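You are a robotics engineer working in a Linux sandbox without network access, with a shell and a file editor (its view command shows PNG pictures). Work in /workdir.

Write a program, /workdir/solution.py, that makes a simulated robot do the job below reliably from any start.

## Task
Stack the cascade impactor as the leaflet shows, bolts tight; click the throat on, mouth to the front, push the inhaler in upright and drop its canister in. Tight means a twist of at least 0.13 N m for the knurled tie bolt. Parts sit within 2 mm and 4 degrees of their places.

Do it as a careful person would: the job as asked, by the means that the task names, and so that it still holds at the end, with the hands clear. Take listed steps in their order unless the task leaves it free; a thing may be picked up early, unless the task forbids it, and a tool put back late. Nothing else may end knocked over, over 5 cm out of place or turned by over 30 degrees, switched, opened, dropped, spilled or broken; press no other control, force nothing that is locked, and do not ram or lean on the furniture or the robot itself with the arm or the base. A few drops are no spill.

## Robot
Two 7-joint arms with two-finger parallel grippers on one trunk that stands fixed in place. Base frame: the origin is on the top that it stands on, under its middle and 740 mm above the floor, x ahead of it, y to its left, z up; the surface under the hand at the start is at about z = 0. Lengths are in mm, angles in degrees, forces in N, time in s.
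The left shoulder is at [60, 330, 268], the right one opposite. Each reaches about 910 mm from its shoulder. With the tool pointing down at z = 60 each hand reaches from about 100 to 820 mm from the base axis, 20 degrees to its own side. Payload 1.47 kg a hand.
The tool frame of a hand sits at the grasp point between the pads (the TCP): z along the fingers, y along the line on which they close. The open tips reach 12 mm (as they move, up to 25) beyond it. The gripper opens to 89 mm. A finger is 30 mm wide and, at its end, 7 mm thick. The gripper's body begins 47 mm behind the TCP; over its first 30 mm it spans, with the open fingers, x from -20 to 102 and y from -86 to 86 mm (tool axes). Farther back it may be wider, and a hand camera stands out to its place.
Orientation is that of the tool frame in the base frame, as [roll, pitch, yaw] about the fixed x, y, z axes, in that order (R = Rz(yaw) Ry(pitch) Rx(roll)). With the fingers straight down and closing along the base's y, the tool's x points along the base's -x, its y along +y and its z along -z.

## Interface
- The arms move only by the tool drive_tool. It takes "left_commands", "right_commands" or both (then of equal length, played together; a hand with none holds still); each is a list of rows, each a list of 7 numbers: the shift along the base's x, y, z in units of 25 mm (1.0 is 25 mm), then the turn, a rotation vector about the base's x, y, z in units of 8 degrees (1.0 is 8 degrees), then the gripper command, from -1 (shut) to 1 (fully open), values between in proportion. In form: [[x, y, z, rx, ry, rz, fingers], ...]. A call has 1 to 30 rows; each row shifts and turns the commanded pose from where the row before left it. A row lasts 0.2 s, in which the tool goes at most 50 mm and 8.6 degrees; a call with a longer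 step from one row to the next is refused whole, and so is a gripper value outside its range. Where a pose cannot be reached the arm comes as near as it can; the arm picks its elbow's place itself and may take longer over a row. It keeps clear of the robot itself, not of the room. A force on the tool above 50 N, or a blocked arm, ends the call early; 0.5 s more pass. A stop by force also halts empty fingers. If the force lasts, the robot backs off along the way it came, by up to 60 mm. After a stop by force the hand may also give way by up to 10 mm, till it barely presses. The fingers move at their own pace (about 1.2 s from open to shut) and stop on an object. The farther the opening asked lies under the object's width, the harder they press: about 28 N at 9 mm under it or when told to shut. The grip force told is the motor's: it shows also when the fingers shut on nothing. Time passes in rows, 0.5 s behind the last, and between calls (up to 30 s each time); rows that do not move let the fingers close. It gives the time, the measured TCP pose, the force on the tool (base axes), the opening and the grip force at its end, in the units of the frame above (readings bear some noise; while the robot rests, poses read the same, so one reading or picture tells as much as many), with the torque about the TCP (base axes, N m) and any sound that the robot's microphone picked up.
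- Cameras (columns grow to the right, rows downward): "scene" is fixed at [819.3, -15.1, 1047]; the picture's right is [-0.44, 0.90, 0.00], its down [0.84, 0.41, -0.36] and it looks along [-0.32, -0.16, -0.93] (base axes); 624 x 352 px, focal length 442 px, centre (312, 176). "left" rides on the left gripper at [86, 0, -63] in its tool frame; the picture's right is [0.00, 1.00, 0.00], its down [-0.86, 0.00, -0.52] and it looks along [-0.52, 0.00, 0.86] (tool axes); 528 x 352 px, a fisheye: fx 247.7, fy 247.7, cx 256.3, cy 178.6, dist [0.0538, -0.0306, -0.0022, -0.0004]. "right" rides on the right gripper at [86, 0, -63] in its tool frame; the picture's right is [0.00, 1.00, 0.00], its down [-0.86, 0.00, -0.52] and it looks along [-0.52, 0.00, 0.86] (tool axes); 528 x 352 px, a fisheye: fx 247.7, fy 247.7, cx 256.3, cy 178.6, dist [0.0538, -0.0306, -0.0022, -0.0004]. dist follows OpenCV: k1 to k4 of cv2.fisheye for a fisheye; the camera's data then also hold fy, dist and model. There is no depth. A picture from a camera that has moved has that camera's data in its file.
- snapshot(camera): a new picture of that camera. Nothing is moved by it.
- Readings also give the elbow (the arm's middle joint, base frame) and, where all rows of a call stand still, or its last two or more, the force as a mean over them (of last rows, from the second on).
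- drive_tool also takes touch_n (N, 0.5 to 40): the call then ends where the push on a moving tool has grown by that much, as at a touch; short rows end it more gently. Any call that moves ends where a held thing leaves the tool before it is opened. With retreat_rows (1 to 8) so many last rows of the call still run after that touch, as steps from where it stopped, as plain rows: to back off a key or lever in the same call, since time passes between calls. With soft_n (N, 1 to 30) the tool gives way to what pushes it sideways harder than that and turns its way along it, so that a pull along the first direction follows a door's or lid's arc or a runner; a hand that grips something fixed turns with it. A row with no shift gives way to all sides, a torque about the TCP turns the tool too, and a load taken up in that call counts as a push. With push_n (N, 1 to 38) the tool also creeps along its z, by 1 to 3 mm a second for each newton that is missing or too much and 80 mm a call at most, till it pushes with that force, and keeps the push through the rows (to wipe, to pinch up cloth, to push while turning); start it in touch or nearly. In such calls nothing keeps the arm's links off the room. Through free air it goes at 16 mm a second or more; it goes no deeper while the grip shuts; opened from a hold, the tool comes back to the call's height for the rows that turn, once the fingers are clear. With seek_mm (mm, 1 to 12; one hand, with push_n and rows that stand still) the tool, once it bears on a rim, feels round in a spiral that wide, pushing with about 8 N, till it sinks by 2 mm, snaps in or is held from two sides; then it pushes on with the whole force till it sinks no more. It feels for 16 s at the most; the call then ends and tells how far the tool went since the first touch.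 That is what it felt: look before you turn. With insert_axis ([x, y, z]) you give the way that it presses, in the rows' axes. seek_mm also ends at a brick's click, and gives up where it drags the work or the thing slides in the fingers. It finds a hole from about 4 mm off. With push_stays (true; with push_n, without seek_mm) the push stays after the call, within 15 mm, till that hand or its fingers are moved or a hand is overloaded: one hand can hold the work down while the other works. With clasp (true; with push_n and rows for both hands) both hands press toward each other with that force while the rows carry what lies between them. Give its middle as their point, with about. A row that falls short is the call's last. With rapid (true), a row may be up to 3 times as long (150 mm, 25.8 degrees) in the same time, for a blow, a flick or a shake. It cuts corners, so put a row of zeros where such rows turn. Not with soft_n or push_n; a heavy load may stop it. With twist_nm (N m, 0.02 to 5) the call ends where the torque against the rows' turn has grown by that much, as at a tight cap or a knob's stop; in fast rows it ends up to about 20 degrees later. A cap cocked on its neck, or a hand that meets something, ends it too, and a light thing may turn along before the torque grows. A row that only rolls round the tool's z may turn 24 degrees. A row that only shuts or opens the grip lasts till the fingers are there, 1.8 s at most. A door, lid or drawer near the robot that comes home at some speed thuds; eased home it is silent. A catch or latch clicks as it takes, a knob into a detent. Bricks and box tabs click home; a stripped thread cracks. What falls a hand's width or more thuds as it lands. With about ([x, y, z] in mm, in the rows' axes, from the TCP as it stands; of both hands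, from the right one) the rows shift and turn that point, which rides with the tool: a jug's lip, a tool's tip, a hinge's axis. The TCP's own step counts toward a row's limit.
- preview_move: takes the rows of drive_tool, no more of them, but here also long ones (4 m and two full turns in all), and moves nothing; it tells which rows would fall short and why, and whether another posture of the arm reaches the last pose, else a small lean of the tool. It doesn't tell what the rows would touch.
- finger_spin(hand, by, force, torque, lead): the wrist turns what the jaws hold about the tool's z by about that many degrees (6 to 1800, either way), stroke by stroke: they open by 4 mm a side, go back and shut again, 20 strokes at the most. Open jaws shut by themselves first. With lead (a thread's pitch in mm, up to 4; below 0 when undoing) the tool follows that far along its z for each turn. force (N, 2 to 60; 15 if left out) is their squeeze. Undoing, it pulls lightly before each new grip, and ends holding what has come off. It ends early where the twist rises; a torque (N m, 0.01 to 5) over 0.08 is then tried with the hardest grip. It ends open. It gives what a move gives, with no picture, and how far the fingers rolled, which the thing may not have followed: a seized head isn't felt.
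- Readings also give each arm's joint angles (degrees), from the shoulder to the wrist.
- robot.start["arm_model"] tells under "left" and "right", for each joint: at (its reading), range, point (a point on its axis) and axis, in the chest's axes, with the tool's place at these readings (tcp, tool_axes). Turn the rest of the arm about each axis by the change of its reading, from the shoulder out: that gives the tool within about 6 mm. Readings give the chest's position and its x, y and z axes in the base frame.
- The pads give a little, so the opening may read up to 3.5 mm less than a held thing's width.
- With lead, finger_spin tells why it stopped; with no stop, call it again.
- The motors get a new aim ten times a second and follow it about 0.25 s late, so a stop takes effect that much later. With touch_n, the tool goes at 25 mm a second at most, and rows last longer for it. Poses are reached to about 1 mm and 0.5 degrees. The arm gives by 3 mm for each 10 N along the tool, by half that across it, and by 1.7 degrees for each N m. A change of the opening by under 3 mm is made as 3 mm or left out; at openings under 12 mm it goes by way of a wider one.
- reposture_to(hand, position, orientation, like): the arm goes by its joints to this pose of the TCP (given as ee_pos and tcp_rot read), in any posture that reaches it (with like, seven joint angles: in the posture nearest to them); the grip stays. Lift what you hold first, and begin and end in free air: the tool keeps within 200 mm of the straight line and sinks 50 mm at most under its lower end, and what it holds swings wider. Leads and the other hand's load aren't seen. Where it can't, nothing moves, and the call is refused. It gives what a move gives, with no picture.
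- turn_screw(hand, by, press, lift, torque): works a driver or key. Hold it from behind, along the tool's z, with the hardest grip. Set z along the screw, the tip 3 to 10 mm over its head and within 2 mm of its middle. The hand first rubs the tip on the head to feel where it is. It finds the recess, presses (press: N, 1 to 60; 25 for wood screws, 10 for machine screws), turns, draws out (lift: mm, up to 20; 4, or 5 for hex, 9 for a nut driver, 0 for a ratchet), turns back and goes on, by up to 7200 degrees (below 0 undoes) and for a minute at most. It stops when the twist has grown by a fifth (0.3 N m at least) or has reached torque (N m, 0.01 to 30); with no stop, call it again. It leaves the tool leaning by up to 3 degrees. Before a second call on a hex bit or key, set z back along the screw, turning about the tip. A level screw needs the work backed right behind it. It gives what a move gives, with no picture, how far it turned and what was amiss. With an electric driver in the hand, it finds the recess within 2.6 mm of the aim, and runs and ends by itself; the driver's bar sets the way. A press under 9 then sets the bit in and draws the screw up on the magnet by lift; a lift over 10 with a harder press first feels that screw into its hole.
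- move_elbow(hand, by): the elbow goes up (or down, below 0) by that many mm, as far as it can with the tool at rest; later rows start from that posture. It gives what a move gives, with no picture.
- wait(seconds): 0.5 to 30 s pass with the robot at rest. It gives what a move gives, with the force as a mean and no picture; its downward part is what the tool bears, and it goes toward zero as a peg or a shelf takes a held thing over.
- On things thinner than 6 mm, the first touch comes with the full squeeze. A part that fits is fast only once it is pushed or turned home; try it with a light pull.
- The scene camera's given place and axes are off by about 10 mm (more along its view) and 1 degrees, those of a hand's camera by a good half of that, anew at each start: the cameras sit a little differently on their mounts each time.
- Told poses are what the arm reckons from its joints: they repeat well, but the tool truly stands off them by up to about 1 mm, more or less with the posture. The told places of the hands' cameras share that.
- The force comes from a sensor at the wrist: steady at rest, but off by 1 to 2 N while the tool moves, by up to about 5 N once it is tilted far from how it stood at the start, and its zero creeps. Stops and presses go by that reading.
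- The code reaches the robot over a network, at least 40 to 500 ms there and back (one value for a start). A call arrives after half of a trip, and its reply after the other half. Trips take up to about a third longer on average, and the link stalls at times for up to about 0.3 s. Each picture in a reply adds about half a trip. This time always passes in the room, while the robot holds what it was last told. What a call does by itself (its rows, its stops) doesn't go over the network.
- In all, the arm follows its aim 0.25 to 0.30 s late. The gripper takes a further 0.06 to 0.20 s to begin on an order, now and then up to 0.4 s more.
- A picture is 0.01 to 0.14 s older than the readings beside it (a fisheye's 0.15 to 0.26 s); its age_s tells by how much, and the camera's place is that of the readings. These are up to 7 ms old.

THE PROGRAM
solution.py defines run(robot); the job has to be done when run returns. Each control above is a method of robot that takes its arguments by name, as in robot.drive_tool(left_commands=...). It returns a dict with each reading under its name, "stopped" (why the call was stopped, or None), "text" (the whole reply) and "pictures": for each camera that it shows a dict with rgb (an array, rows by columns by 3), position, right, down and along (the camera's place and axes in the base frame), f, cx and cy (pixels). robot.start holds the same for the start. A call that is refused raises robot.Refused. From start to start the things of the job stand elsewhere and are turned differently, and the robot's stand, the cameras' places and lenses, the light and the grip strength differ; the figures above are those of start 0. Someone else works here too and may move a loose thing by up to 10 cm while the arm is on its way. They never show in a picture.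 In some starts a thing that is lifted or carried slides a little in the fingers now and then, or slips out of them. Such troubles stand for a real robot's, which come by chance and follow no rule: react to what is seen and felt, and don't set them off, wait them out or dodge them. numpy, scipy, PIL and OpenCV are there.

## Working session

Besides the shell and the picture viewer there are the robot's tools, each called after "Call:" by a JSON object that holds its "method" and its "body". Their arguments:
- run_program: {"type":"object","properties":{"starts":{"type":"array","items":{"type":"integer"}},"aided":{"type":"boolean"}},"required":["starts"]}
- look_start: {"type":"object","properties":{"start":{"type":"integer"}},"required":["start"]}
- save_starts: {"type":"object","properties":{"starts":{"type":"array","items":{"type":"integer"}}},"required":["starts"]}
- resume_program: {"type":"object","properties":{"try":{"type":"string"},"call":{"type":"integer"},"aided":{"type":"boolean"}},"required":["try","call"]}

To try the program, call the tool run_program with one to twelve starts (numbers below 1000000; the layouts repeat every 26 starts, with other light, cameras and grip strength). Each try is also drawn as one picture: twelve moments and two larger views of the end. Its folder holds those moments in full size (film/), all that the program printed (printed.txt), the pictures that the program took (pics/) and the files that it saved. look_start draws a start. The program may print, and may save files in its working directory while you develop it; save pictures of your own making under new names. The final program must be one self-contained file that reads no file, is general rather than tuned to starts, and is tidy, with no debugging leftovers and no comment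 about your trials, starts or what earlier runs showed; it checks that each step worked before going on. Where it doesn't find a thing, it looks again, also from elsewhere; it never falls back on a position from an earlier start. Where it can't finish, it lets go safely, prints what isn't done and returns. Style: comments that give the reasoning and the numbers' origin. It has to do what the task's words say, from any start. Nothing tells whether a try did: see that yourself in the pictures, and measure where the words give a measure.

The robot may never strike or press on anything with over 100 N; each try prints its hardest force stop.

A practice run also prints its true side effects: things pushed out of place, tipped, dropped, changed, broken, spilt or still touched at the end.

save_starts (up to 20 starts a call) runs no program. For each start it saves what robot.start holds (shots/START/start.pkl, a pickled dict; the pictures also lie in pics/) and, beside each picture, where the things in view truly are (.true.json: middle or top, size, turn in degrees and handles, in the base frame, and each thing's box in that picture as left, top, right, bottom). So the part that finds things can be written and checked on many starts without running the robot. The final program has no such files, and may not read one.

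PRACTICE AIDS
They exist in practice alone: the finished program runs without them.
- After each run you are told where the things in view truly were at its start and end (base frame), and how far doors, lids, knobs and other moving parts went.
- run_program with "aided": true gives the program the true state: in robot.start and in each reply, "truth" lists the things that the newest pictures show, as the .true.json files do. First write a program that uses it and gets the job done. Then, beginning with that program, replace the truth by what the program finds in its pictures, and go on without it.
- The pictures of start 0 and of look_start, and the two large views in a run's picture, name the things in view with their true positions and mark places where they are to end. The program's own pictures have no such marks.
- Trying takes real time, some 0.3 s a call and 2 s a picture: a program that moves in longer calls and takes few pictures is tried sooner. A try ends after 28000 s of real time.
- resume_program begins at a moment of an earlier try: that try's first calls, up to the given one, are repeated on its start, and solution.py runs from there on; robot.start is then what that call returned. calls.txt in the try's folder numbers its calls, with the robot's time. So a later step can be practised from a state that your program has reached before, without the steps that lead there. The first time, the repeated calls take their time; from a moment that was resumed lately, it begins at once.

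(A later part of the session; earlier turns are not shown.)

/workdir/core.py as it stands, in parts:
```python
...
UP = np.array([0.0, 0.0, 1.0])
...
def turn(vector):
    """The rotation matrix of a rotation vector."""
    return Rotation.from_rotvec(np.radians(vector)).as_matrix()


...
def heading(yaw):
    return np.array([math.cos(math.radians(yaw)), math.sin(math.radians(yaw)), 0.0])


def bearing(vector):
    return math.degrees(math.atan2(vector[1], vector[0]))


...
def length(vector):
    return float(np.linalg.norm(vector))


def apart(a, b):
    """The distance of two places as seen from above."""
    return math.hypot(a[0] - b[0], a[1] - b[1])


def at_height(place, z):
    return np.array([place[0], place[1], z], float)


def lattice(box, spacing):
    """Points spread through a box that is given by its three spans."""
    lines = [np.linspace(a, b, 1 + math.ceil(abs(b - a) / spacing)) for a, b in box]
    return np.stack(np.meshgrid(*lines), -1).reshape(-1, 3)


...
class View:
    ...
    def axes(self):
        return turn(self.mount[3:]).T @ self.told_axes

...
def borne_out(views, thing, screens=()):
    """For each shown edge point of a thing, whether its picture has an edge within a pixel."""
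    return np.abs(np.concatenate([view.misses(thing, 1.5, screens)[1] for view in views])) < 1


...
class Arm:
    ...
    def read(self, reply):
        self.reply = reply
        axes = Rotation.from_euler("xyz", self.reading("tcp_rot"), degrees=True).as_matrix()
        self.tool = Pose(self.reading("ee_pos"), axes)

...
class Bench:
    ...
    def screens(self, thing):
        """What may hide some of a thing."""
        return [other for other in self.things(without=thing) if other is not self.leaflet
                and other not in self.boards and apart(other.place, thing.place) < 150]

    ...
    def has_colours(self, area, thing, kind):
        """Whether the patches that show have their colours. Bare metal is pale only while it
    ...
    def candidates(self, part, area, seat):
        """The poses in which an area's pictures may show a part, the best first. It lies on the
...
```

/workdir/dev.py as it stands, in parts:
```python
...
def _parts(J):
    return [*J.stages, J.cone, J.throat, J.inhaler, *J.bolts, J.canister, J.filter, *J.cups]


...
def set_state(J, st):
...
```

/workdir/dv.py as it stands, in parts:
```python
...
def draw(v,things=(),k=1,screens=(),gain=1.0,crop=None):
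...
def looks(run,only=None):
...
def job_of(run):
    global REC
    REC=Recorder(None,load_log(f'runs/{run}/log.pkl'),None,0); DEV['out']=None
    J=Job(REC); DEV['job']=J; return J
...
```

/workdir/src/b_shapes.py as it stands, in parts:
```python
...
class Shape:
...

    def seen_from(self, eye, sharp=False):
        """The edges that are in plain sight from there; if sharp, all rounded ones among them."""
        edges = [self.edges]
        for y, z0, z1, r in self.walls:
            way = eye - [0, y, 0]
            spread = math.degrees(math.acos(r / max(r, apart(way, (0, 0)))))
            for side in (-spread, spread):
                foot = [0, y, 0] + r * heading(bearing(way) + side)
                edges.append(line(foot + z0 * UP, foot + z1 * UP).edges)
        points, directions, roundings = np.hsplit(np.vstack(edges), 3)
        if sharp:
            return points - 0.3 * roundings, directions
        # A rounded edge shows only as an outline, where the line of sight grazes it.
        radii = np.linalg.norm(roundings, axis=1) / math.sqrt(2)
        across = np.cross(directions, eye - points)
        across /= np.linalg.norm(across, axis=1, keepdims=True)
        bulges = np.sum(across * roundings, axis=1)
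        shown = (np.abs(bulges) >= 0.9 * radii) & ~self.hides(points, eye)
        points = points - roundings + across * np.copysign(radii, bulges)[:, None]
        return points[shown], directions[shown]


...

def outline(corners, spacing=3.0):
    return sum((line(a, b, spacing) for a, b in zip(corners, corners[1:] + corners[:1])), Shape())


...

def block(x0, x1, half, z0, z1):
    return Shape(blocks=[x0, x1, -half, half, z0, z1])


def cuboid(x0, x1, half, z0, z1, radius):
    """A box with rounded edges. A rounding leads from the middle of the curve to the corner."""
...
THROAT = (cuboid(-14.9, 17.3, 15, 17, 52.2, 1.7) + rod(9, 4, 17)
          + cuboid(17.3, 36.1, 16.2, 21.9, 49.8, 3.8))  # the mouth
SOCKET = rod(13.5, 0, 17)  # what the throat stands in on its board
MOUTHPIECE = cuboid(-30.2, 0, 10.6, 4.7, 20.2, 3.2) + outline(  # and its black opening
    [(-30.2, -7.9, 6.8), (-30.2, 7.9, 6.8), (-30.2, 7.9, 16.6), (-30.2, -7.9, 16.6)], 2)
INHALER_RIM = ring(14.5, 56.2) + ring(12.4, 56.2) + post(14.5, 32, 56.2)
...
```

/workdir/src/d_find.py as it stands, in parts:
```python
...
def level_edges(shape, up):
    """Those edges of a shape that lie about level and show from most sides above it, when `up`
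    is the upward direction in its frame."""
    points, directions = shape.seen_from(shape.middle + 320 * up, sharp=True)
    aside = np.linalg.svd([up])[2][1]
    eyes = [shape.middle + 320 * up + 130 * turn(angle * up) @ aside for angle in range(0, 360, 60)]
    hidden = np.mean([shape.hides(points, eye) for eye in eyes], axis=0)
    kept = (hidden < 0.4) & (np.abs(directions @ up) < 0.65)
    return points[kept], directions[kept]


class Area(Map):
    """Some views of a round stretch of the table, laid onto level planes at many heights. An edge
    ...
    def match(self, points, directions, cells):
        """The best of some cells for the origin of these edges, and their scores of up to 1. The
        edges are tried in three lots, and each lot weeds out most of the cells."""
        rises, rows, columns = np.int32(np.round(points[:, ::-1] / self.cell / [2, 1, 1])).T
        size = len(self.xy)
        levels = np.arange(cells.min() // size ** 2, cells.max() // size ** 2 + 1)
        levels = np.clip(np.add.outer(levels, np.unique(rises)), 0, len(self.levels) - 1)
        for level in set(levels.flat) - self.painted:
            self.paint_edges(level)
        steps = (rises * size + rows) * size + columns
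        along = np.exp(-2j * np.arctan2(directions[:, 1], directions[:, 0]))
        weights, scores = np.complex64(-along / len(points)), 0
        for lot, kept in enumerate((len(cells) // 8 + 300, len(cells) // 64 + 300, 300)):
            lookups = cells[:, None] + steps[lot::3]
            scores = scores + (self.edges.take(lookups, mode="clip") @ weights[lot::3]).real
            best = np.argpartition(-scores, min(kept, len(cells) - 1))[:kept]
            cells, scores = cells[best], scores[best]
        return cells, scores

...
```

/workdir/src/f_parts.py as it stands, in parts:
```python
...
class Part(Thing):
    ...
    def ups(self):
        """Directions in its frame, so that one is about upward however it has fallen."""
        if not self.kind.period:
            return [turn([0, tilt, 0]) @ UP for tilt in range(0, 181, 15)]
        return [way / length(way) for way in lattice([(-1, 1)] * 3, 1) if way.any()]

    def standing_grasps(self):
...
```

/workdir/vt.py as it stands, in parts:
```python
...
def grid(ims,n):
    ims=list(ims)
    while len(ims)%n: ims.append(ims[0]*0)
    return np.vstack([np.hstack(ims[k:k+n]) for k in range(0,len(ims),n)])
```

```bash
cd /workdir; cat src/i_*; cat dev.py; cat exp4.py
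```

```text
# ---------------------------------------------------------------------------
# The job
# ---------------------------------------------------------------------------

# Heights over the table, found by touch.
CONE_LEVEL = FIRST_LEVEL + 6 * STAGE_RISE
EAR_TOP = CONE_LEVEL + 14
BOLT_REST = 49.0    # a bolt's tip, as it stands on the thread in its post
BOLT_DOWN = 43.0    # and once its head is on the ear; the pitch is 1 mm
THROAT_LEVEL = 147.3

# The cone's neck stands close by a bolt's head: at this height of the TCP and this opening the
# fingers roll round the head and clear the neck by about 2 mm.
SPIN_HEIGHT = 181.3
SPIN_OPENING = 27.5
TIGHT = 0.13  # N m, as the task asks


class Job(Handling):
    def steps(self):
        """The leaflet's steps, in its order."""
        yield "find the parts", self.survey
        for number, stage in enumerate(self.stages):
            level, name = FIRST_LEVEL + number * STAGE_RISE, stage.kind.name
            if number:
                yield f"put a cup under the {name}", lambda: self.stack_up(self.next_cup(), level)
            else:
                yield "put the filter on the base", lambda: self.stack_up(self.filter, level)
            yield f"stack the {name}", lambda: self.stack_up(stage, level)
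        yield "put the cone on", lambda: self.stack_up(self.cone, CONE_LEVEL)
        yield "put the bolts in", self.put_bolts_in
        yield "tighten the bolts", self.tighten_bolts
        yield "click the throat on", self.fit_throat
        yield "push the inhaler in", self.fit_inhaler
        yield "drop the canister in", self.fit_canister
        yield "set the inhaler straight", self.square_inhaler
        yield "take the hands away", self.clear_hands

    def next_cup(self):
        """The cups are all alike; they are taken from right to left."""
        return min((cup for cup in self.cups if cup in self.loose), key=lambda cup: cup.place[1])

    def stack_up(self, part, level):
        def insert(arm, seat):
            # The arm drifts by half a millimetre as it comes down, so the aim is mended on the way.
            stopped = any(arm.move(seat.pose(out) @ arm.grip.inverse, pace=1.5, touch_n=4)
                          for out in (4.5, 1.5))
            short = seat.short_of(part) if stopped else self.feel_home(arm, seat, 4)
            # A part that stays on the seat's rim stands 2.5 to 3 mm high.
            return short < 1.2 or short < 4.5 and self.settle(arm, seat, 5) < 1.5

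        # The lowest parts are lined up from above the posts.
        self.install(part, Seat(self.stack, level * UP, max(22, 60 - level), 8), insert)
        if part is self.cone:  # the plays of the stages add up, so it is kept track of by itself
            part.axes = turn(wrap(part.yaw - self.stack.yaw, 180) * UP) @ self.stack.axes
            self.fittings.append(part)
        else:
            self.stack.shape += part.shape.body.moved(z=level)

    def put_bolts_in(self):
        for bolt, side in zip(sorted(self.bolts, key=lambda bolt: -length(bolt.place)), (-1, 1)):
            self.put_bolt_in(bolt, side)

    def put_bolt_in(self, bolt, side):
        def insert(arm, seat):
            # Through the cone's ear first; then toward the post, and the loose cone goes along.
            arm.shift(-18 * UP, pace=2, touch_n=2)
            if seat.short_of(bolt) > ear - 8:
                return False
            over_post = self.stack.point([0, side * POST_Y, BOLT_REST + 12])
            arm.shift(over_post - bolt.place, pace=5, touch_n=5)
            return self.feel_home(arm, seat, 3, beyond=6) < 8 and self.settle(arm, seat, 3) < 4.5

        ear = EAR_TOP - BOLT_REST
        place = [0, side * POST_Y, BOLT_REST - CONE_LEVEL]
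        self.install(bolt, Seat(self.cone, place, ear + 11, ear + 5, facing=-90 * side), insert)
        self.fittings.append(bolt)

    def see_head(self, bolt):
        """Measures where a bolt's head is, and returns the arm, which is then over it. Pictures
        from opposite sides give its middle free of the camera's errors. The fingers stand on
        either side of it, neither toward the cone's neck."""
        arm = self.use(self.nearest_arm(self.stack.place))
        arm.asked, height = SPIN_OPENING, SPIN_HEIGHT + 32
        for _ in range(3):
            outward, views = arm.outward_yaw(bolt.place), []
            roll = np.clip((self.stack.yaw + 90 - outward) % 180, 25, 155)
            for yaw in (outward + roll - 180, outward + roll):
                self.travel(arm, Pose(at_height(bolt.place, height), attitude(yaw)))
                views.append(arm.look())
            self.see_stack(views)
            heads = [Thing(BOLT_HEAD, upright(at_height(bolt.place, z)))
                     for z in (BOLT_DOWN, BOLT_REST)]
            scores = [fit(views, head, SHIFT, (6, 4, 3, 2, 1.5)) for head in heads]
            trace("   head", self.stack.own(heads[np.argmax(scores)].place), max(scores), roll)  #DEV
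            if max(scores) > 0.5:
                bolt.put(heads[np.argmax(scores)])
                return arm
            self.find_stack(arm)
        raise Trouble("a bolt's head was not found")

    def reach_round(self, arm, bolt):
        """Lowers the open fingers round the head that they stand over."""
        goal = Pose(at_height(bolt.place, SPIN_HEIGHT), attitude(arm.tool.yaw))
        for _ in range(3):
            arm.go(goal.shifted(18 * UP), within=0.6)
            if not arm.move(goal, pace=4, touch_n=4):
                return
        raise Trouble("the fingers do not get round a bolt's head")

    def wind_back(self, arm):
        """Opens, and rolls anticlockwise to where the wrist has room for a stroke."""
        arm.set_opening(SPIN_OPENING)
        angle = 135 - arm.roll_now()
        count = max(1, math.ceil(abs(angle) / 22.5))
        righting = turn_between(arm.tool.axes, attitude(arm.tool.yaw))
        rise = SPIN_HEIGHT - arm.tool.place[2]
        arm.drive([[0, 0, rise, *righting]] + [[0, 0, 0, 0, 0, angle / count]] * count)

    def leave(self, arm):
        arm.set_opening(SPIN_OPENING)
        arm.shift(25 * UP, pace=12)

    def spin(self, arm, angle):
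        """Turns the head in strokes. The grip is light, so that the head can sink in it, and the
        hand gives way sideways, so that it doesn't drag the base about."""
        while True:
            stroke = min(angle, arm.roll_now() + 135)
            count = math.ceil(stroke / 22.5)
            arm.asked = BOLT_KIND.width - 4.8
            rows = [np.zeros(6)] * 2 + [[0, 0, 0, 0, 0, -stroke / count]] * count
            angle -= stroke
            if arm.drive(rows, twist_nm=0.12, soft_n=2) or angle < 20:
                return
            self.wind_back(arm)

    def run_down(self, bolt):
        """Spins a bolt down till its head is just short of the ear. One that went on alone would
        lever the cone up on the other side, and lift the other bolt off its thread."""
        for _ in range(4):
            arm = self.see_head(bolt)
            if bolt.place[2] < BOLT_DOWN + 2:
                return
            # While it stands on the thread, its height is known better than the pictures tell.
            height = BOLT_REST if bolt.place[2] > BOLT_REST - 1.5 else bolt.place[2]
            self.reach_round(arm, bolt)
            self.spin(arm, 360 * (height - BOLT_DOWN - 0.5))
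            self.leave(arm)
        raise Trouble("a bolt does not take its thread")

    def tighten(self, bolt, wanted):
        """Turns on with the hardest grip till the head bears that twist, and returns what it has
        borne. The twist is read twice at rest: while the bolt still gives, it dies away there."""
        arm = self.see_head(bolt)
        self.reach_round(arm, bolt)
        borne = 0
        for stroke in range(8):
            self.wind_back(arm)
            zero = np.mean([arm.twist() for _ in range(3)])
            arm.asked = 0
            arm.stand(3, soft_n=2)
            seen = []  #DEV
            # The twist comes and goes with the head's eight flats, so readings are taken in threes.
            for angle in (15, 15, 15, 45, 15, 15, 90, 15, 15):
                arm.drive([[0, 0, 0, 0, 0, -5]] * (angle // 5))
                twist = arm.twist() - zero
                seen.append(twist)  #DEV
                if twist > max(borne, min(wanted, TIGHT)):
                    borne = max(borne, min(twist, arm.twist() - zero))
                if borne >= wanted:
                    break
            trace("   twists", np.array(seen), borne, arm.reading("force"), float(arm.reading("grip_force")))  #DEV
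            # The fingers slip on the head at about 0.2 N m; weak ones may not get that far.
            if borne >= wanted or borne > TIGHT and stroke > 4:
                break
        self.leave(arm)
        return borne

    def tighten_bolts(self):
        """By turns, so that the cone stays level; the last round shows that both still hold."""
        for bolt in self.bolts:
            self.run_down(bolt)
        for wanted in (0.07, 0.17, 0.17):
            borne = [self.tighten(bolt, wanted) for bolt in self.bolts]
        print("The bolts bear", " and ".join(f"{twist:.2f}" for twist in borne), "N m.")
        if min(borne) < TIGHT:
            raise Trouble("a bolt does not get tight")

    def fit_throat(self):
        def insert(arm, seat):
            # Its bore narrows 9 mm short of home. The catch takes at about 20 N.
            if self.feel_home(arm, seat, 4) > 14 or self.settle(arm, seat, 5, rows=12) > 6:
                return False
            for force in (10, 18, 23, 28):
                arm.stand(8, push_n=force, soft_n=2, insert_axis=seat.inward.tolist())
                trace("   pushed", force, seat.short_of(arm.held), arm.reading("force"))  #DEV
                if arm.heard:
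                    return True
            return False

        self.install(self.throat, Seat(self.cone, (THROAT_LEVEL - CONE_LEVEL) * UP, 26, 20), insert)
        self.fittings.append(self.throat)

    def inhaler_seat(self):
        """The play in the throat's mouth lets the inhaler sag by 3 degrees."""
        sag = Pose([0.2, 0, -0.6], turn([0, 3, 0]))
        return Seat(self.throat, [49.8, 0, 23.4], 26, 18, way=[1, 0, 0], sag=sag)

    def fit_inhaler(self):
        def insert(arm, seat):
            # It slides in easily; over 4 N at this height would tip the stack.
            return self.settle(arm, seat, 3, rows=25) < 3

        self.install(self.inhaler, self.inhaler_seat(), insert)
        self.inhaler.shape = INHALER.body + INHALER_RIM  # it may swivel; the canister's way is here
        self.fittings.append(self.inhaler)

    def fit_canister(self):
        def insert(arm, seat):
            # It is let go 3 mm over its seat, before the fingers meet the inhaler's rim.
            short = self.feel_home(arm, seat, 3, beyond=-3)
            if 38 < short < 46 and self.settle(arm, seat, 2, rows=3) < 38:
                short = self.feel_home(arm, seat, 3, beyond=-3)
            return short < 15

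        self.install(self.canister, Seat(self.inhaler, 15 * UP, 51, 46), insert)
        self.fittings.append(self.canister)

    def square_inhaler(self):
        """The canister may have nudged it aside: 0.5 mm there are 1.3 degrees about the mouth.
        Pads that close lightly on it set it straight again."""
        seat = self.inhaler_seat()
        arm, grasp, _ = self.plan(self.inhaler, seat)
        self.use(arm).asked = grasp.width + 14
        self.travel(arm, (seat.rest() @ grasp).shifted(75 * UP))
        self.see_host(arm.look(), seat)
        if arm.move(seat.rest() @ grasp, pace=5, touch_n=3):
            raise Trouble("the fingers do not get round the inhaler")
        for go in range(6):
            seen = self.is_seated(arm, self.inhaler, seat)
            aside = self.throat.own(self.inhaler.place)[1]
            if not seen or abs(aside) < 0.5 or go == 5:
                break
            goal = arm.tool.shifted(-aside * self.throat.axes[:, 1]) if go else seat.rest() @ grasp
            arm.go(goal, within=0.4)
            arm.set_opening(grasp.width - 3)
            arm.set_opening(grasp.width + 14)
        arm.shift(75 * UP, pace=15)
        if not seen or abs(aside) > 1.5:
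            raise Trouble("the inhaler does not sit straight")

    def clear_hands(self):
        for arm in self.arms:
            self.park(arm)


def run(robot):
    job = Job(robot)
    steps = job.steps()
    for name, step in steps:
        trace("STEP", name)  #DEV
        try:
            step()
        except (Trouble, robot.Refused) as trouble:
            DEV["over"] = True; trace("TROUBLE", _tb.format_exc()); steps = ()  #DEV
            print(f"Stopped: {trouble}.")
            print("Not done:", "; ".join([name] + [later for later, _ in steps]))
            job.let_go_safely()
            return
    print("The impactor is assembled.")


# ---- development harness (not part of the final program) ----
import pickle as _pickle, os as _os, time as _time, glob as _glob, traceback as _tb
np.set_printoptions(precision=2, suppress=True, linewidth=170)


def trace(*a):
    line = " ".join(("%.2f" % x if isinstance(x, float) else str(x)) for x in a)
    line = "[%d %.0f] " % (REC.n, REC.last["clock"]) + line
    if REC.robot is None:
        print(line)
    else:
        with open("trace.txt", "a") as f:
            f.write(line + "\n")


def _pack(reply):
    r = dict(reply)
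    r["pictures"] = {c: {**p, "rgb": cv2.imencode(".png", p["rgb"])[1]} for c, p in (reply.get("pictures") or {}).items()}
    return r


def _unpack(reply):
    r = dict(reply)
    r["pictures"] = {c: {**p, "rgb": cv2.imdecode(p["rgb"], cv2.IMREAD_COLOR)} for c, p in reply["pictures"].items()}
    return r


def load_log(path):
    out = []
    with open(path, "rb") as f:
        while True:
            try:
                out.append(_pickle.load(f))
            except (EOFError, _pickle.UnpicklingError):
                return out


def _append(path, item):
    with open(path, "ab") as f:
        _pickle.dump(item, f)


class EndOfLog(BaseException):
    pass


class Recorder:
    """Logs all calls. With a robot, `played` is only copied; without one it is played from call `n` on."""

    def __init__(self, robot, played=None, path="log.pkl", n=0):
        self.robot, self.played, self.n, self.path = robot, played or [], n, path
        self.Refused = robot.Refused if robot else ValueError
        self.start = _unpack(self.played[0][2]) if played else robot.start
        self.last = self.start
        for entry in self.played[:n + 1]:
            self.last = {**self.last, **entry[2]}
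            if path:
                _append(path, entry)
        if not played:
            _append(path, ("start", {}, _pack(self.start)))

    def __getattr__(self, name):
        def call(**args):
            self.n += 1
            if self.robot is None:
                if self.n >= len(self.played):
                    raise EndOfLog()
                was, old, reply = self.played[self.n]
                if was != name or [k for k in old if "commands" in k] != [k for k in args if "commands" in k]:
                    print("REPLAY DIFFERS at", self.n, was, list(old), name, list(args))
                    raise EndOfLog()
                reply = _unpack(reply)
            else:
                try:
                    reply = getattr(self.robot, name)(**args)
                except self.Refused as e:
                    trace("REFUSED", name, str(e)[:300])
                    _append(self.path, (name, args, _pack({**self.last, "pictures": {}, "stopped": "refused"})))
                    raise
                _append(self.path, (name, args, _pack(reply)))
            self.last = {**self.last, **reply}
            return reply
        return call


def _P(p):
    return p.place.copy(), p.axes.copy()


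def _parts(J):
    return [*J.stages, J.cone, J.throat, J.inhaler, *J.bolts, J.canister, J.filter, *J.cups]


def get_state(J):
    parts = _parts(J)
    return dict(parts=[(_P(p), p.found, p.finder and p.finder.side, p in J.loose, p.standing) for p in parts],
                fittings=[parts.index(p) for p in J.fittings], boards=[_P(b) for b in J.boards],
                stack=J.stack and _P(J.stack), leaflet=J.leaflet and _P(J.leaflet), stands=[(s.shape is SLEEVE, _P(s)) for s in J.stands],
                arms=[({k: v for k, v in a.reply.items() if k not in ("pictures", "truth", "arm_model")}, _P(a.tool), a.asked, a.mount.copy(), a.grey) for a in J.arms])


def stack_shape(stages_done):
    shape = BASE
    for k in range(stages_done):
        shape += (STAGE + (CUP if k else FILTER)).body.moved(z=FIRST_LEVEL + k * STAGE_RISE)
    return shape


def set_state(J, st):
    parts = _parts(J)
    for p, (pose, found, finder, loose, *standing) in zip(parts, st["parts"]):
        p.put(Pose(*pose)); p.found = found; p.finder = finder and J.arms[finder == "right"]; p.standing = all(standing)
        if not loose:
            J.loose.remove(p)
    J.fittings = [parts[i] for i in st["fittings"]]
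    J.boards = [Thing(BOARD, Pose(*b)) for b in st["boards"]]
    done = sum(p not in J.loose for p in J.stages)
    J.stack = Thing(stack_shape(done), Pose(*st["stack"]))
    if sum(p not in J.loose for p in J.cups + [J.filter]) > done:
        J.stack.shape += CUP.body.moved(z=FIRST_LEVEL + done * STAGE_RISE)
    J.leaflet = st.get("leaflet") and Thing(LEAFLET, Pose(*st["leaflet"]))
    J.stands = [Thing(SLEEVE if sleeve else SOCKET, Pose(*pose)) for sleeve, pose in st.get("stands", [])]
    for a, (reply, tool, asked, mount, grey) in zip(J.arms, st["arms"]):
        a.reply, a.tool, a.asked, a.grey = reply, Pose(*tool), asked, grey
        a.mount[:] = mount


_run, _steps, _look, _drive = run, Job.steps, Arm.look, Arm.drive
RESUME = None
DEV = dict(job=None, step=None, pend=[], skip=0, state=None, out=".")


def _flush():
    J = DEV["job"]
    for d, arm in DEV["pend"]:
        parts = _parts(J)
        d.update(parts=[(p.kind.name, _P(p), p in J.loose) for p in parts], held=parts.index(arm.held) if arm.held else None,
                 stack=J.stack and _P(J.stack), mount=arm.mount.copy(), state=d.pop("state"))
        if DEV["out"]:
            _append(DEV["out"] + "/looks.pkl", d)
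    DEV["pend"].clear()


def _dev_steps(self):
    DEV["job"] = self
    if DEV["state"]:
        set_state(self, DEV["state"])
    for index, (name, step) in enumerate(_steps(self)):
        if index >= DEV["skip"]:
            _flush()
            DEV["step"] = name
            if DEV["out"] and not DEV.get("over"):
                _append(DEV["out"] + "/states.pkl", (REC.n, index, name, get_state(self)))
            yield name, step


def _dev_look(self):
    _flush()
    view = _look(self)
    DEV["pend"].append((dict(n=REC.n, side=self.side, tool=_P(self.tool), opening=self.opening, step=DEV["step"], state=get_state(DEV["job"])), self))
    return view


def _dev_drive(self, *a, **k):
    _flush()
    return _drive(self, *a, **k)


Job.steps, Arm.look, Arm.drive = _dev_steps, _dev_look, _dev_drive


def resume_from(folder, n):
    _, DEV["skip"], _, DEV["state"] = [s for s in load_log(folder + "/states.pkl") if s[0] == n][0]


def run(robot):
    global REC
    t = _time.time()
    if RESUME:
        resume_from(*RESUME)
        REC = Recorder(robot, load_log(RESUME[0] + "/log.pkl")[:RESUME[1] + 1], n=RESUME[1])
    else:
        REC = Recorder(robot)
    try:
        _run(REC)
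    finally:
        _flush()
        print("calls", REC.n, "real", round(_time.time() - t), "cpu", round(_time.process_time()))


_job_run = _run
def _truth(name, place):
    T = [t for t in REC.last.get("truth") or [] if name.split()[0] in t["name"]]
    t = min(T, key=lambda t: apart(t["centre"], place)) if T else None
    return t and (t["centre"], "yaw", t["yaw"], "tilt", t["tilt"], t["foot_top_z"])


def _run(robot):
    key = round(robot.start["right_ee_pos"][0])
    J = Job(robot); DEV["job"] = J; DEV["step"] = "find the parts"
    todo = {449: [(J.cone, 150), (J.canister, 150), (J.filter, 60), (J.stages[2], 100)],
            425: [(J.throat, 150), (J.inhaler, 150), (J.bolts[0], 120), (J.cups[1], 100)],
            351: [(J.bolts[0], 150), (J.cone, 90), (J.inhaler, 80), (J.stages[3], 120)],
            311: [(J.canister, 60), (J.throat, 70), (J.filter, 70), (J.cups[2], 120)]}
    todo = todo.get(key) or todo.get(key - 1)
    if not todo:
        return _job_run(robot)
    J.survey()
    _append("states.pkl", (REC.n, 0, "start", get_state(J))); _append("states.pkl", (REC.n, 1, "after", get_state(J)))
    J.see_host = lambda view, seat: True
    adopt = J.adopt
    def adopt2(part, thing, area):
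        adopt(part, thing, area); trace("TRUTH", _truth(part.kind.name, part.middle))
    J.adopt = adopt2
    for part, z in todo:
        DEV["step"] = "drop " + part.kind.name
        trace("DROP", part.kind.name)
        top = part.kind.stand.top if part.kind.stand else 0
        seat = Seat(Thing(BOARD, part), np.zeros(3), top + 15, top + 6)
        try:
            arm, grasp, aside = J.plan(part, seat)
            if not J.take(arm, part, grasp):
                trace("NOT TAKEN"); continue
            place = at_height(0.45 * part.place + 0.55 * J.stack.place, z)
            tool = Pose(place, part.axes) @ grasp
            try:
                J.travel(arm, Pose(tool.place, attitude(arm.outward_yaw(place) + 40, 22)))
            except Lost:
                trace("lost by itself")
            arm.let_go(12); arm.stand(3); part.found = False
            J.install(part, seat, lambda arm, seat: J.feel_home(arm, seat, 4, beyond=6) < 5)
            J.loose.append(part); part.standing = True; part.put(seat.rest()); part.found = True
            trace("RECOVERED", _truth(part.kind.name, part.middle), part.middle)
        except (Trouble, Lost, robot.Refused) as e:
            trace("TROUBLE", _tb.format_exc(), _truth(part.kind.name, part.middle))
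            J.let_go_safely()
        if REC.last["clock"] > 1000:
            break
```

```bash
cd /workdir; cat t45.py; cat dv.py; cat t46.py; cat rp.py; cat tr.sh
```

```text
# t45.py RUN name n1,n2,n3[:radius:cell] ... : the search's candidates on recorded looks
exec(open('dv.py').read())
run=sys.argv[1]; name=sys.argv[2]; ims=[]
for spec in sys.argv[3:]:
    ns,*rest=spec.split(':'); ns=[int(x) for x in ns.split(',')]
    L=looks(run,ns); vs=[L[n] for n in ns]; J=job_of(run); set_state(J,vs[0].state)
    arm=J.arms[vs[0].side=='right']; mid=np.mean([v.tool.place for v in vs],0)
    P=[p for p in _parts(J) if p.kind.name==name and p in J.loose]; lost=[p for p in P if not p.found]
    part=min(lost or P,key=lambda p:apart(p.middle,mid)); part.found=False
    wide=mid[2]>220
    t=time.time(); area=Area(arm,vs,at_height(mid,0) if wide else at_height(part.middle,0) if not rest else np.array([*map(float,rest),0]),200 if wide else 20,2 if wide else 1)
    print('==',spec,'believed',part.middle,round(part.tilt),round(bearing(part.axes[:,2])))
    C=J.candidates(part,area,None)
    for c in C[:3]: print('  ->',c.middle,round(c.tilt),J.has_colours(area,c,part.kind))
    print('  time %.0f'%(time.time()-t))
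    for v in vs:
        if C: ims.append(draw(v,C[:1],330/(2.6*part.shape.radius*v.focal[0]/length(C[0].middle-v.eye)),crop=(C[0].middle,330,330)))
if ims: cv2.imwrite('v/a.png',vt.grid(ims,min(6,len(ims))))
# offline helpers
exec(open('/workdir/core.py').read())

exec(open('/workdir/dev.py').read())
import vt, json, sys, time
time.sleep=lambda s:None
def views_of(path):
    """[(side, view, tool, opening, n)]"""
    L=load_log(path); last=_unpack(L[0][2]); M={'left':np.zeros(6),'right':np.zeros(6)}; out=[]
    for n,(name,args,r) in enumerate(L):
        r=_unpack(r); last={**last,**r}
        if name=='snapshot' and args['camera']!='scene':
            s=args['camera']; v=View(r['pictures'][s],M[s])
            v.tool=Pose(last[s+'_ee_pos'],Rotation.from_euler('xyz',last[s+'_tcp_rot'],degrees=True).as_matrix()); v.opening=last[s+'_opening']
            v.mask_gripper(v.tool,v.opening); v.side=s; v.n=n; out.append(v)
    return _unpack(L[0][2]),out
def draw(v,things=(),k=1,screens=(),gain=1.0,crop=None):
    im=cv2.resize(np.clip(v.rgb[:,:,::-1]*gain,0,255).astype('u1'),None,fx=k,fy=k,interpolation=cv2.INTER_CUBIC)
    for t in things:
        P,_=t.edges_for(v,screens)
        for q in v.pixels(P): cv2.circle(im,(int((q[0]+.5)*k),int((q[1]+.5)*k)),0 if k<3 else 1,(255,0,255),-1)
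    if crop is not None:
        c=v.pixels(np.array(crop[0],float))*k; w,h=crop[1:]
        im=cv2.getRectSubPix(im,(w,h),(float(c[0]),float(c[1])))
    return im
def truth_of(s):
    T={}
    for c in ('scene','left','right'):
        for t in json.load(open(f'/workdir/shots/{s%26}/pics/000_{c}.true.json'))['things']: T[(t['name'],tuple(t['centre']))]=t
    return list(T.values())
def true_base(s):
    b=[t for t in truth_of(s) if 'base' in t['name']][0]
    return Thing(BASE,upright(at_height(np.array(b['centre'])+11*heading(b['yaw']-90),0),b['yaw']-90))
SURV=(0,6,11,17,28,39,50,77)
import pickle
def looks(run,only=None):
    out={}; L=load_log(f'/workdir/runs/{run}/log.pkl'); D=load_log(f'/workdir/runs/{run}/looks.pkl')
    for d in D:
        if only and d['n'] not in only: continue
        pic=_unpack(L[d['n']][2])['pictures'][d['side']]
        mount=[e for e in D if e['side']==d['side']][-1]['mount']
        v=View(pic,mount); v.tool=Pose(*d['tool']); v.opening=d['opening']; v.mask_gripper(v.tool,v.opening)
        v.state=d.get('state'); v.n=d['n']; v.side=d['side']; v.step=d['step']; v.held=d['held']; v.stack=Pose(*d['stack']) if d['stack'] else None
        v.parts=[(n,Pose(*p),l) for n,p,l in d['parts']]; v.pose={n:p for n,p,l in v.parts}
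        out[v.n]=v
    return out
KINDS={k.name:k for k in STAGE_KINDS+[FILTER_KIND,CUP_KIND,CONE_KIND,BOLT_KIND,THROAT_KIND,INHALER_KIND,CANISTER_KIND]}
def things_of(v):
    T=[thing_at(BOLT if n=='bolt' else KINDS[n].shape,p) for n,p,l in v.parts if p.place.any() and (l or not n.endswith(('stage','cup','filter')))]
    return T+([thing_at(stack_shape(sum(not l for n,p,l in v.parts[:6])),v.stack)] if v.stack else [])
def thing_at(shape,pose):
    return Thing(shape,pose)
def fit_sizes(make,q,groups,fixed=(),reaches=(4,3,3,2,2,1.5,1.5,1.5),screens=lambda v:()):
    q=np.array(q,float); T=[thing_at(make(q),p) for _,p,_ in groups]
    for it,reach in enumerate(reaches):
        sh=make(q); rows=[]; want=[]; nq=len(q); N=nq+6*len(T); alt=[make(q+0.02*e) for e in np.eye(nq)]
        for k,((views,_,fr),t) in enumerate(zip(groups,T)):
            t.shape=sh
            for v in views:
                P,off,pull=v.misses(t,reach,screens(v)); ok=np.isfinite(off); P,off,pull=P[ok],off[ok],pull[ok]
                if not len(P): continue
                R=np.zeros((len(P),N))
                R[:,nq+6*k:nq+6*k+len(fr)]=np.hstack([pull,np.radians(np.cross(P-t.place,pull))])@fr.T
                for j in range(nq):
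                    Q=t.point(alt[j].seen_from(t.own(v.eye))[0])
                    i=np.linalg.norm(P[:,None]-Q[None],axis=2).argmin(1); D=(Q[i]-P); D[np.linalg.norm(D,axis=1)>0.1]=0
                    R[:,j]=np.sum(D*pull,1)/0.02
                rows.append(R); want.append(off)
        R=np.vstack(rows); w=np.concatenate(want); x=np.zeros(N); reg=0.1*np.eye(N)
        for j in fixed: reg[j,j]=1e5
        for _ in range(10):
            W=R.T/(1+((w-R@x)/(0.25*reach))**2); x=np.linalg.solve(W@R+reg,W@w)
        q+=x[:nq]
        for k,((views,_,fr),t) in enumerate(zip(groups,T)):
            m=x[nq+6*k:nq+6*k+len(fr)]@fr; t.place=t.place+m[:3]; t.axes=turn(m[3:])@t.axes
    print(q, np.median(abs(w)).round(2))
    for (views,p,_),t in zip(groups,T):
        t.shape=make(q); print([v.n for v in views],p.own(t.place),round(t.yaw-p.yaw,1),np.array([agreement([v],t,screens(v)) for v in views]))
    return q,T
def survey_group(r,name,fr):
    L=looks(r); v=[v for v in L.values() if v.step!='find the parts'][0]; p=v.pose[name]
    return ([w for w in L.values() if w.step=='find the parts' and apart(w.tool.place,p.place)<160 and w.tool.place[2]>200],p,fr)
def job_of(run):
    global REC
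    REC=Recorder(None,load_log(f'runs/{run}/log.pkl'),None,0); DEV['out']=None
    J=Job(REC); DEV['job']=J; return J
def fingers(q):
    x0,x1,y0,y1,z=q
    return sum((line((x1-1,s*y0,z),(x0+1,s*y0,z),2)+line((x1,s*(y0+.5),z),(x1,s*(y1-.5),z),1)+line((x0,s*y0,z-2),(x0,s*y0,z-30),2)+line((x1,s*y1,z-2),(x1,s*y1,z-10),2) for s in (-1,1)),rod(0.1,0,0.1))
# crops round given points: t46.py RUN:n1,n2:x,y,z:halfsize ...
exec(open('dv.py').read())
ims=[]
for spec in sys.argv[1:]:
    run,ns,p,h=spec.split(':'); p=np.array([*map(float,p.split(','))])
    for n,v in looks(run,[int(x) for x in ns.split(',')]).items():
        im=draw(v,(),200/(float(h)*v.focal[0]/length(p-v.eye)),crop=(p,400,400),gain=1.15); cv2.putText(im,run[-3:]+' '+str(n),(5,20),0,.6,(255,255,255),2); ims.append(im)
cv2.imwrite('v/a.png',vt.grid(ims,min(4,len(ims))))
# pictures of a run with the believed poses drawn in:  [W= H= G=] rp.py RUN n1,n2 zoom ztool|full [nomarks]
exec(open('dv.py').read())
import os
want=[int(x) for x in sys.argv[2].split(',')]; K=float(sys.argv[3]); full=sys.argv[4]=='full'; E=os.environ.get
ims=[]
for n,v in looks(sys.argv[1],want).items():
    T=[t for t in things_of(v) if full or apart(t.place,v.tool.place)<130]
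    im=draw(v,T if len(sys.argv)<=5 else (),K,screens=T,crop=None if full else (v.tool.point([0,0,float(sys.argv[4])]),int(E('W',400)),int(E('H',500))),gain=float(E('G',1.2)))
    cv2.putText(im,str(n),(5,20),0,.7,(255,255,255),2); ims.append(im)
cv2.imwrite('v/a.png',vt.grid(ims,min(2 if full else 4,len(ims))))
#!/bin/bash
# tr.sh RUN from to [candidates]
awk -v a=${2:-0} -v b=${3:-99999} -v k=${4:-2} '{split(substr($1,2),x," "); if ($1 ~ /^\[[0-9]+$/) m=x[1]+0} m<a||m>b{next} /located|elbow|leaflet/{next} /candidate/{if(++n>k) next} !/candidate/{n=0} {print}' runs/$1/trace.txt | cut -c1-190
```

```bash
cd /workdir; python3 t46.py 036_start108:50,52,55:421,-47,35:45 036_start111:133,135,138:513,21,30:45 035_start108:105:300,130,25:45 && echo ok
```

```text
ok
```

View /workdir/v/a.png

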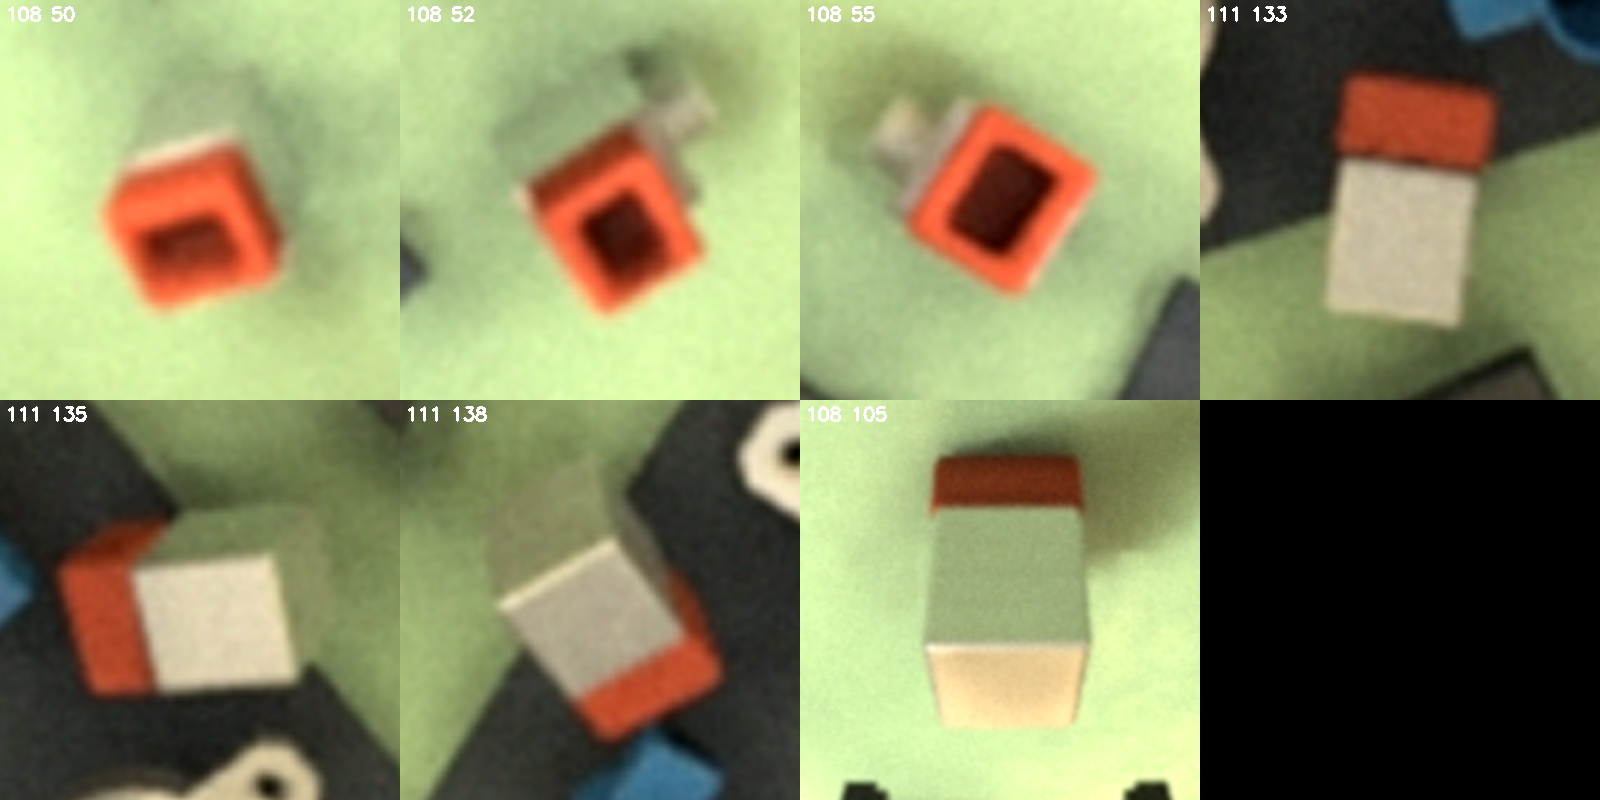

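```bash
cd /workdir; cp -r src /tmp/src_036; python3 - <<'E'
import re
def sub(f,a,b):
    s=open('src/'+f).read(); assert s.count(a)==1,(f,a,s.count(a)); open('src/'+f,'w').write(s.replace(a,b))
sub('b_shapes.py','''    def seen_from(self, eye, sharp=False):
        """The edges that are in plain sight from there; if sharp, all rounded ones among them."""
        edges''','''    def all_edges(self, eye):
        """The points, directions and roundings of its edges and of its walls' outlines."""
        edges''')
sub('b_shapes.py','''        points, directions, roundings = np.hsplit(np.vstack(edges), 3)
        if sharp:
            return points - 0.3 * roundings, directions
''','''        return np.hsplit(np.vstack(edges), 3)

    def seen_from(self, eye):
        """The points and directions of the edges that are in plain sight from there."""
        points, directions, roundings = self.all_edges(eye)
''')
sub('b_shapes.py','''def outline(corners, spacing=3.0):''','''def outline(corners, spacing=3.0):''')
sub('b_shapes.py','''def block(x0''','''def window(x, half, z0, z1):
    return outline([(x, -half, z0), (x, half, z0), (x, half, z1), (x, -half, z1)], 2)


def block(x0''')
sub('b_shapes.py','''          + cuboid(17.3, 36.1, 16.2, 21.9, 49.8, 3.8))  # the mouth''','''          + cuboid(17.3, 36.1, 16.2, 21.9, 49.8, 3.8) + window(36.1, 11, 28, 43.8))  # the mouth''')
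sub('b_shapes.py','''MOUTHPIECE = cuboid(-30.2, 0, 10.6, 4.7, 20.2, 3.2) + outline(  # and its black opening
    [(-30.2, -7.9, 6.8), (-30.2, 7.9, 6.8), (-30.2, 7.9, 16.6), (-30.2, -7.9, 16.6)], 2)''','''MOUTHPIECE = cuboid(-30.2, 0, 10.6, 4.7, 20.2, 3.2) + window(-30.2, 7.9, 6.8, 16.6)''')
sub('d_find.py','''    points, directions = shape.seen_from(shape.middle + 320 * up, sharp=True)''','''    points, directions, roundings = shape.all_edges(shape.middle + 320 * up)''')
sub('d_find.py','''    return points[kept], directions[kept]''','''    return (points - 0.3 * roundings)[kept], directions[kept]''')
sub('d_find.py','''        weights, scores = np.complex64(-along / len(points)), 0
''','''        # The commonest direction counts for less, or a long shape would fit any straight edge.
        shares = 1 / (1 + 0.9 * (along * along.mean().conjugate()).real)
        weights, scores = np.complex64(-along * shares / shares.sum()), 0
''')
sub('f_parts.py','''        if not self.kind.period:
            return [turn([0, tilt, 0]) @ UP for tilt in range(0, 181, 15)]
        return [way / length(way) for way in lattice([(-1, 1)] * 3, 1) if way.any()]
''','''        for tilt in range(0, 181, 15):
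            count = 4 * math.ceil(5 * heading(tilt)[1] - 0.01) or 1
            for side in np.arange(0, self.kind.period or 1, 360 / count):
                yield turn(side * UP) @ turn([0, tilt, 0]) @ UP
''')
E
./build.sh; cat > t47.py <<'E'
# regression of the search on recorded wide scans: t47.py [indices]
exec(open('dv.py').read())
CASES=[('036_start107','cone',(55,57,59),(508,-5,22)),('036_start107','cone',(68,70,72),(508,-5,22)),('036_start107','cone',(83,85,87),(508,-5,22)),
('036_start107','canister',(219,221,224),(597,31,19)),('036_start109','inhaler',(233,235,237),(621,7,23)),('036_start109','inhaler',(246,248,251),(621,7,23)),
('036_start109','bolt',(49,51,53),(444,33,26)),('036_start109','bolt',(78,80,82),(444,33,26)),('036_start108','throat',(50,52,55),(421,-47,25)),('036_start111','throat',(133,135,138),(513,21,30)),
('036_start107','cone',(61,63,66),(508,-5,22)),('036_start107','canister',(227,229,231),(597,31,19)),('036_start109','bolt',(84,86,88),(444,33,26))]
import os
if not os.environ.get('V'): trace=lambda *a:None
ims=[]
for i in [int(x) for x in sys.argv[1].split(',')] if len(sys.argv)>1 else range(len(CASES)):
    run,name,ns,true=CASES[i]; true=np.array(true,float)
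    L=looks(run,ns); vs=[L[n] for n in ns]; J=job_of(run); set_state(J,vs[0].state)
    arm=J.arms[vs[0].side=='right']; mid=np.mean([v.tool.place for v in vs],0)
    P=[p for p in _parts(J) if p.kind.name==name and p in J.loose]; lost=[p for p in P if not p.found]
    part=min(lost or P,key=lambda p:apart(p.middle,mid)); part.found=False
    wide=mid[2]>220
    t=time.time(); area=Area(arm,vs,at_height(mid if wide else true,0),200 if wide else 20,2 if wide else 1)
    C=J.candidates(part,area,None)
    print(i,run,name,ns,'off %.0f z %.0f'%(apart(mid,true),mid[2]),'time %.0f'%(time.time()-t))
    for c in C[:4]:
        b=borne_out(vs,c,J.screens(c)); print('    ','OK ' if apart(c.middle,true)<15 else 'bad',c.middle,round(c.tilt),round(bearing(c.axes[:,2])),round(c.yaw),b.sum(),len(b),J.has_colours(area,c,part.kind))
    sys.stdout.flush()
    for v in vs:
        c=C[0].middle if C else true
        ims.append(draw(v,C[:1],260/(2.6*part.shape.radius*v.focal[0]/length(c-v.eye)),crop=(c,260,260)))
cv2.imwrite(os.environ.get('O','v/a.png'),vt.grid(ims,6))
E
export OMP_NUM_THREADS=1 OPENBLAS_NUM_THREADS=1; (timeout 560 python3 t47.py 0,3,4,6,8 > /tmp/o1 2>&1 &  O=v/b.png timeout 560 python3 t47.py 9,10,11,12,5,7 > /tmp/o2 2>&1; wait); cat /tmp/o1 /tmp/o2
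```

```text
0 036_start107 cone (55, 57, 59) off 21 z 265 time 221
     OK  [508.34  -4.28  23.62] 158 96 -43 327 347 True
     OK  [508.34  -4.29  23.64] 158 96 -43 327 348 True
     OK  [508.34  -4.3   23.63] 158 95 -43 326 348 True
     OK  [508.35  -4.26  23.65] 158 95 -43 324 347 True
3 036_start107 canister (219, 221, 224) off 33 z 265 time 9
     OK  [597.86  30.84  19.08] 95 136 -45 186 207 True
     OK  [597.25  31.35  19.9 ] 82 -45 -225 188 217 True
     OK  [597.07  31.58  19.41] 85 -45 -225 178 209 True
     OK  [596.06  32.59  20.48] 92 -45 -225 168 208 True
4 036_start109 inhaler (233, 235, 237) off 66 z 265 time 180
6 036_start109 bolt (49, 51, 53) off 102 z 265 time 31
     bad [405.97  66.35   5.77] 89 -88 -268 181 317 True
     bad [417.12  14.96  58.32] 152 168 -10 174 311 True
     bad [416.86  21.18  57.68] 152 -176 8 168 312 True
     bad [406.67  82.27  15.44] 78 -79 -259 169 316 True
9 036_start111 throat (133, 135, 138) off 9 z 265 time 271
     OK  [514.74  23.94  35.65] 166 -111 -113 478 550 True
     OK  [513.29  20.16  22.73] 16 69 66 435 498 True
     OK  [513.26  20.12  22.78] 17 69 66 434 499 True
     OK  [513.52  19.92  22.93] 17 71 66 421 486 True
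10 036_start107 cone (61, 63, 66) off 2 z 127 time 42
     OK  [508.08  -4.16  22.29] 157 97 -43 325 351 True
     OK  [508.25  -1.99  20.8 ] 153 95 -45 244 349 True
     OK  [506.49  -3.9   21.44] 156 114 -41 216 350 True
     OK  [510.48  -4.76  19.32] 166 38 -44 198 343 True
11 036_start107 canister (227, 229, 231) off 1 z 108 time 3
     OK  [597.65  30.46  18.69] 91 135 -45 161 205 True
     OK  [596.59  31.46  18.62] 89 -45 -225 161 206 True
     OK  [595.76  32.4   18.93] 90 -45 -225 147 206 True
     OK  [597.75  31.71  21.6 ] 105 140 -41 130 204 True
12 036_start109 bolt (84, 86, 88) off 1 z 120 time 7
     OK  [444.14  32.95  26.38] 105 -166 14 274 313 True
     OK  [430.81  29.59  22.56] 105 -165 14 220 313 True
     OK  [442.57  31.19  34.72] 114 -167 13 217 312 True
     OK  [444.28  33.81  20.78] 99 -165 15 202 293 True
```

```bash
cd /workdir; python3 t46.py 036_start109:233,235,237:621,7,23:60 036_start109:49,51,53:444,33,26:90 036_start108:52,55:421,-47,20:35 && echo ok
```

```text
ok
```

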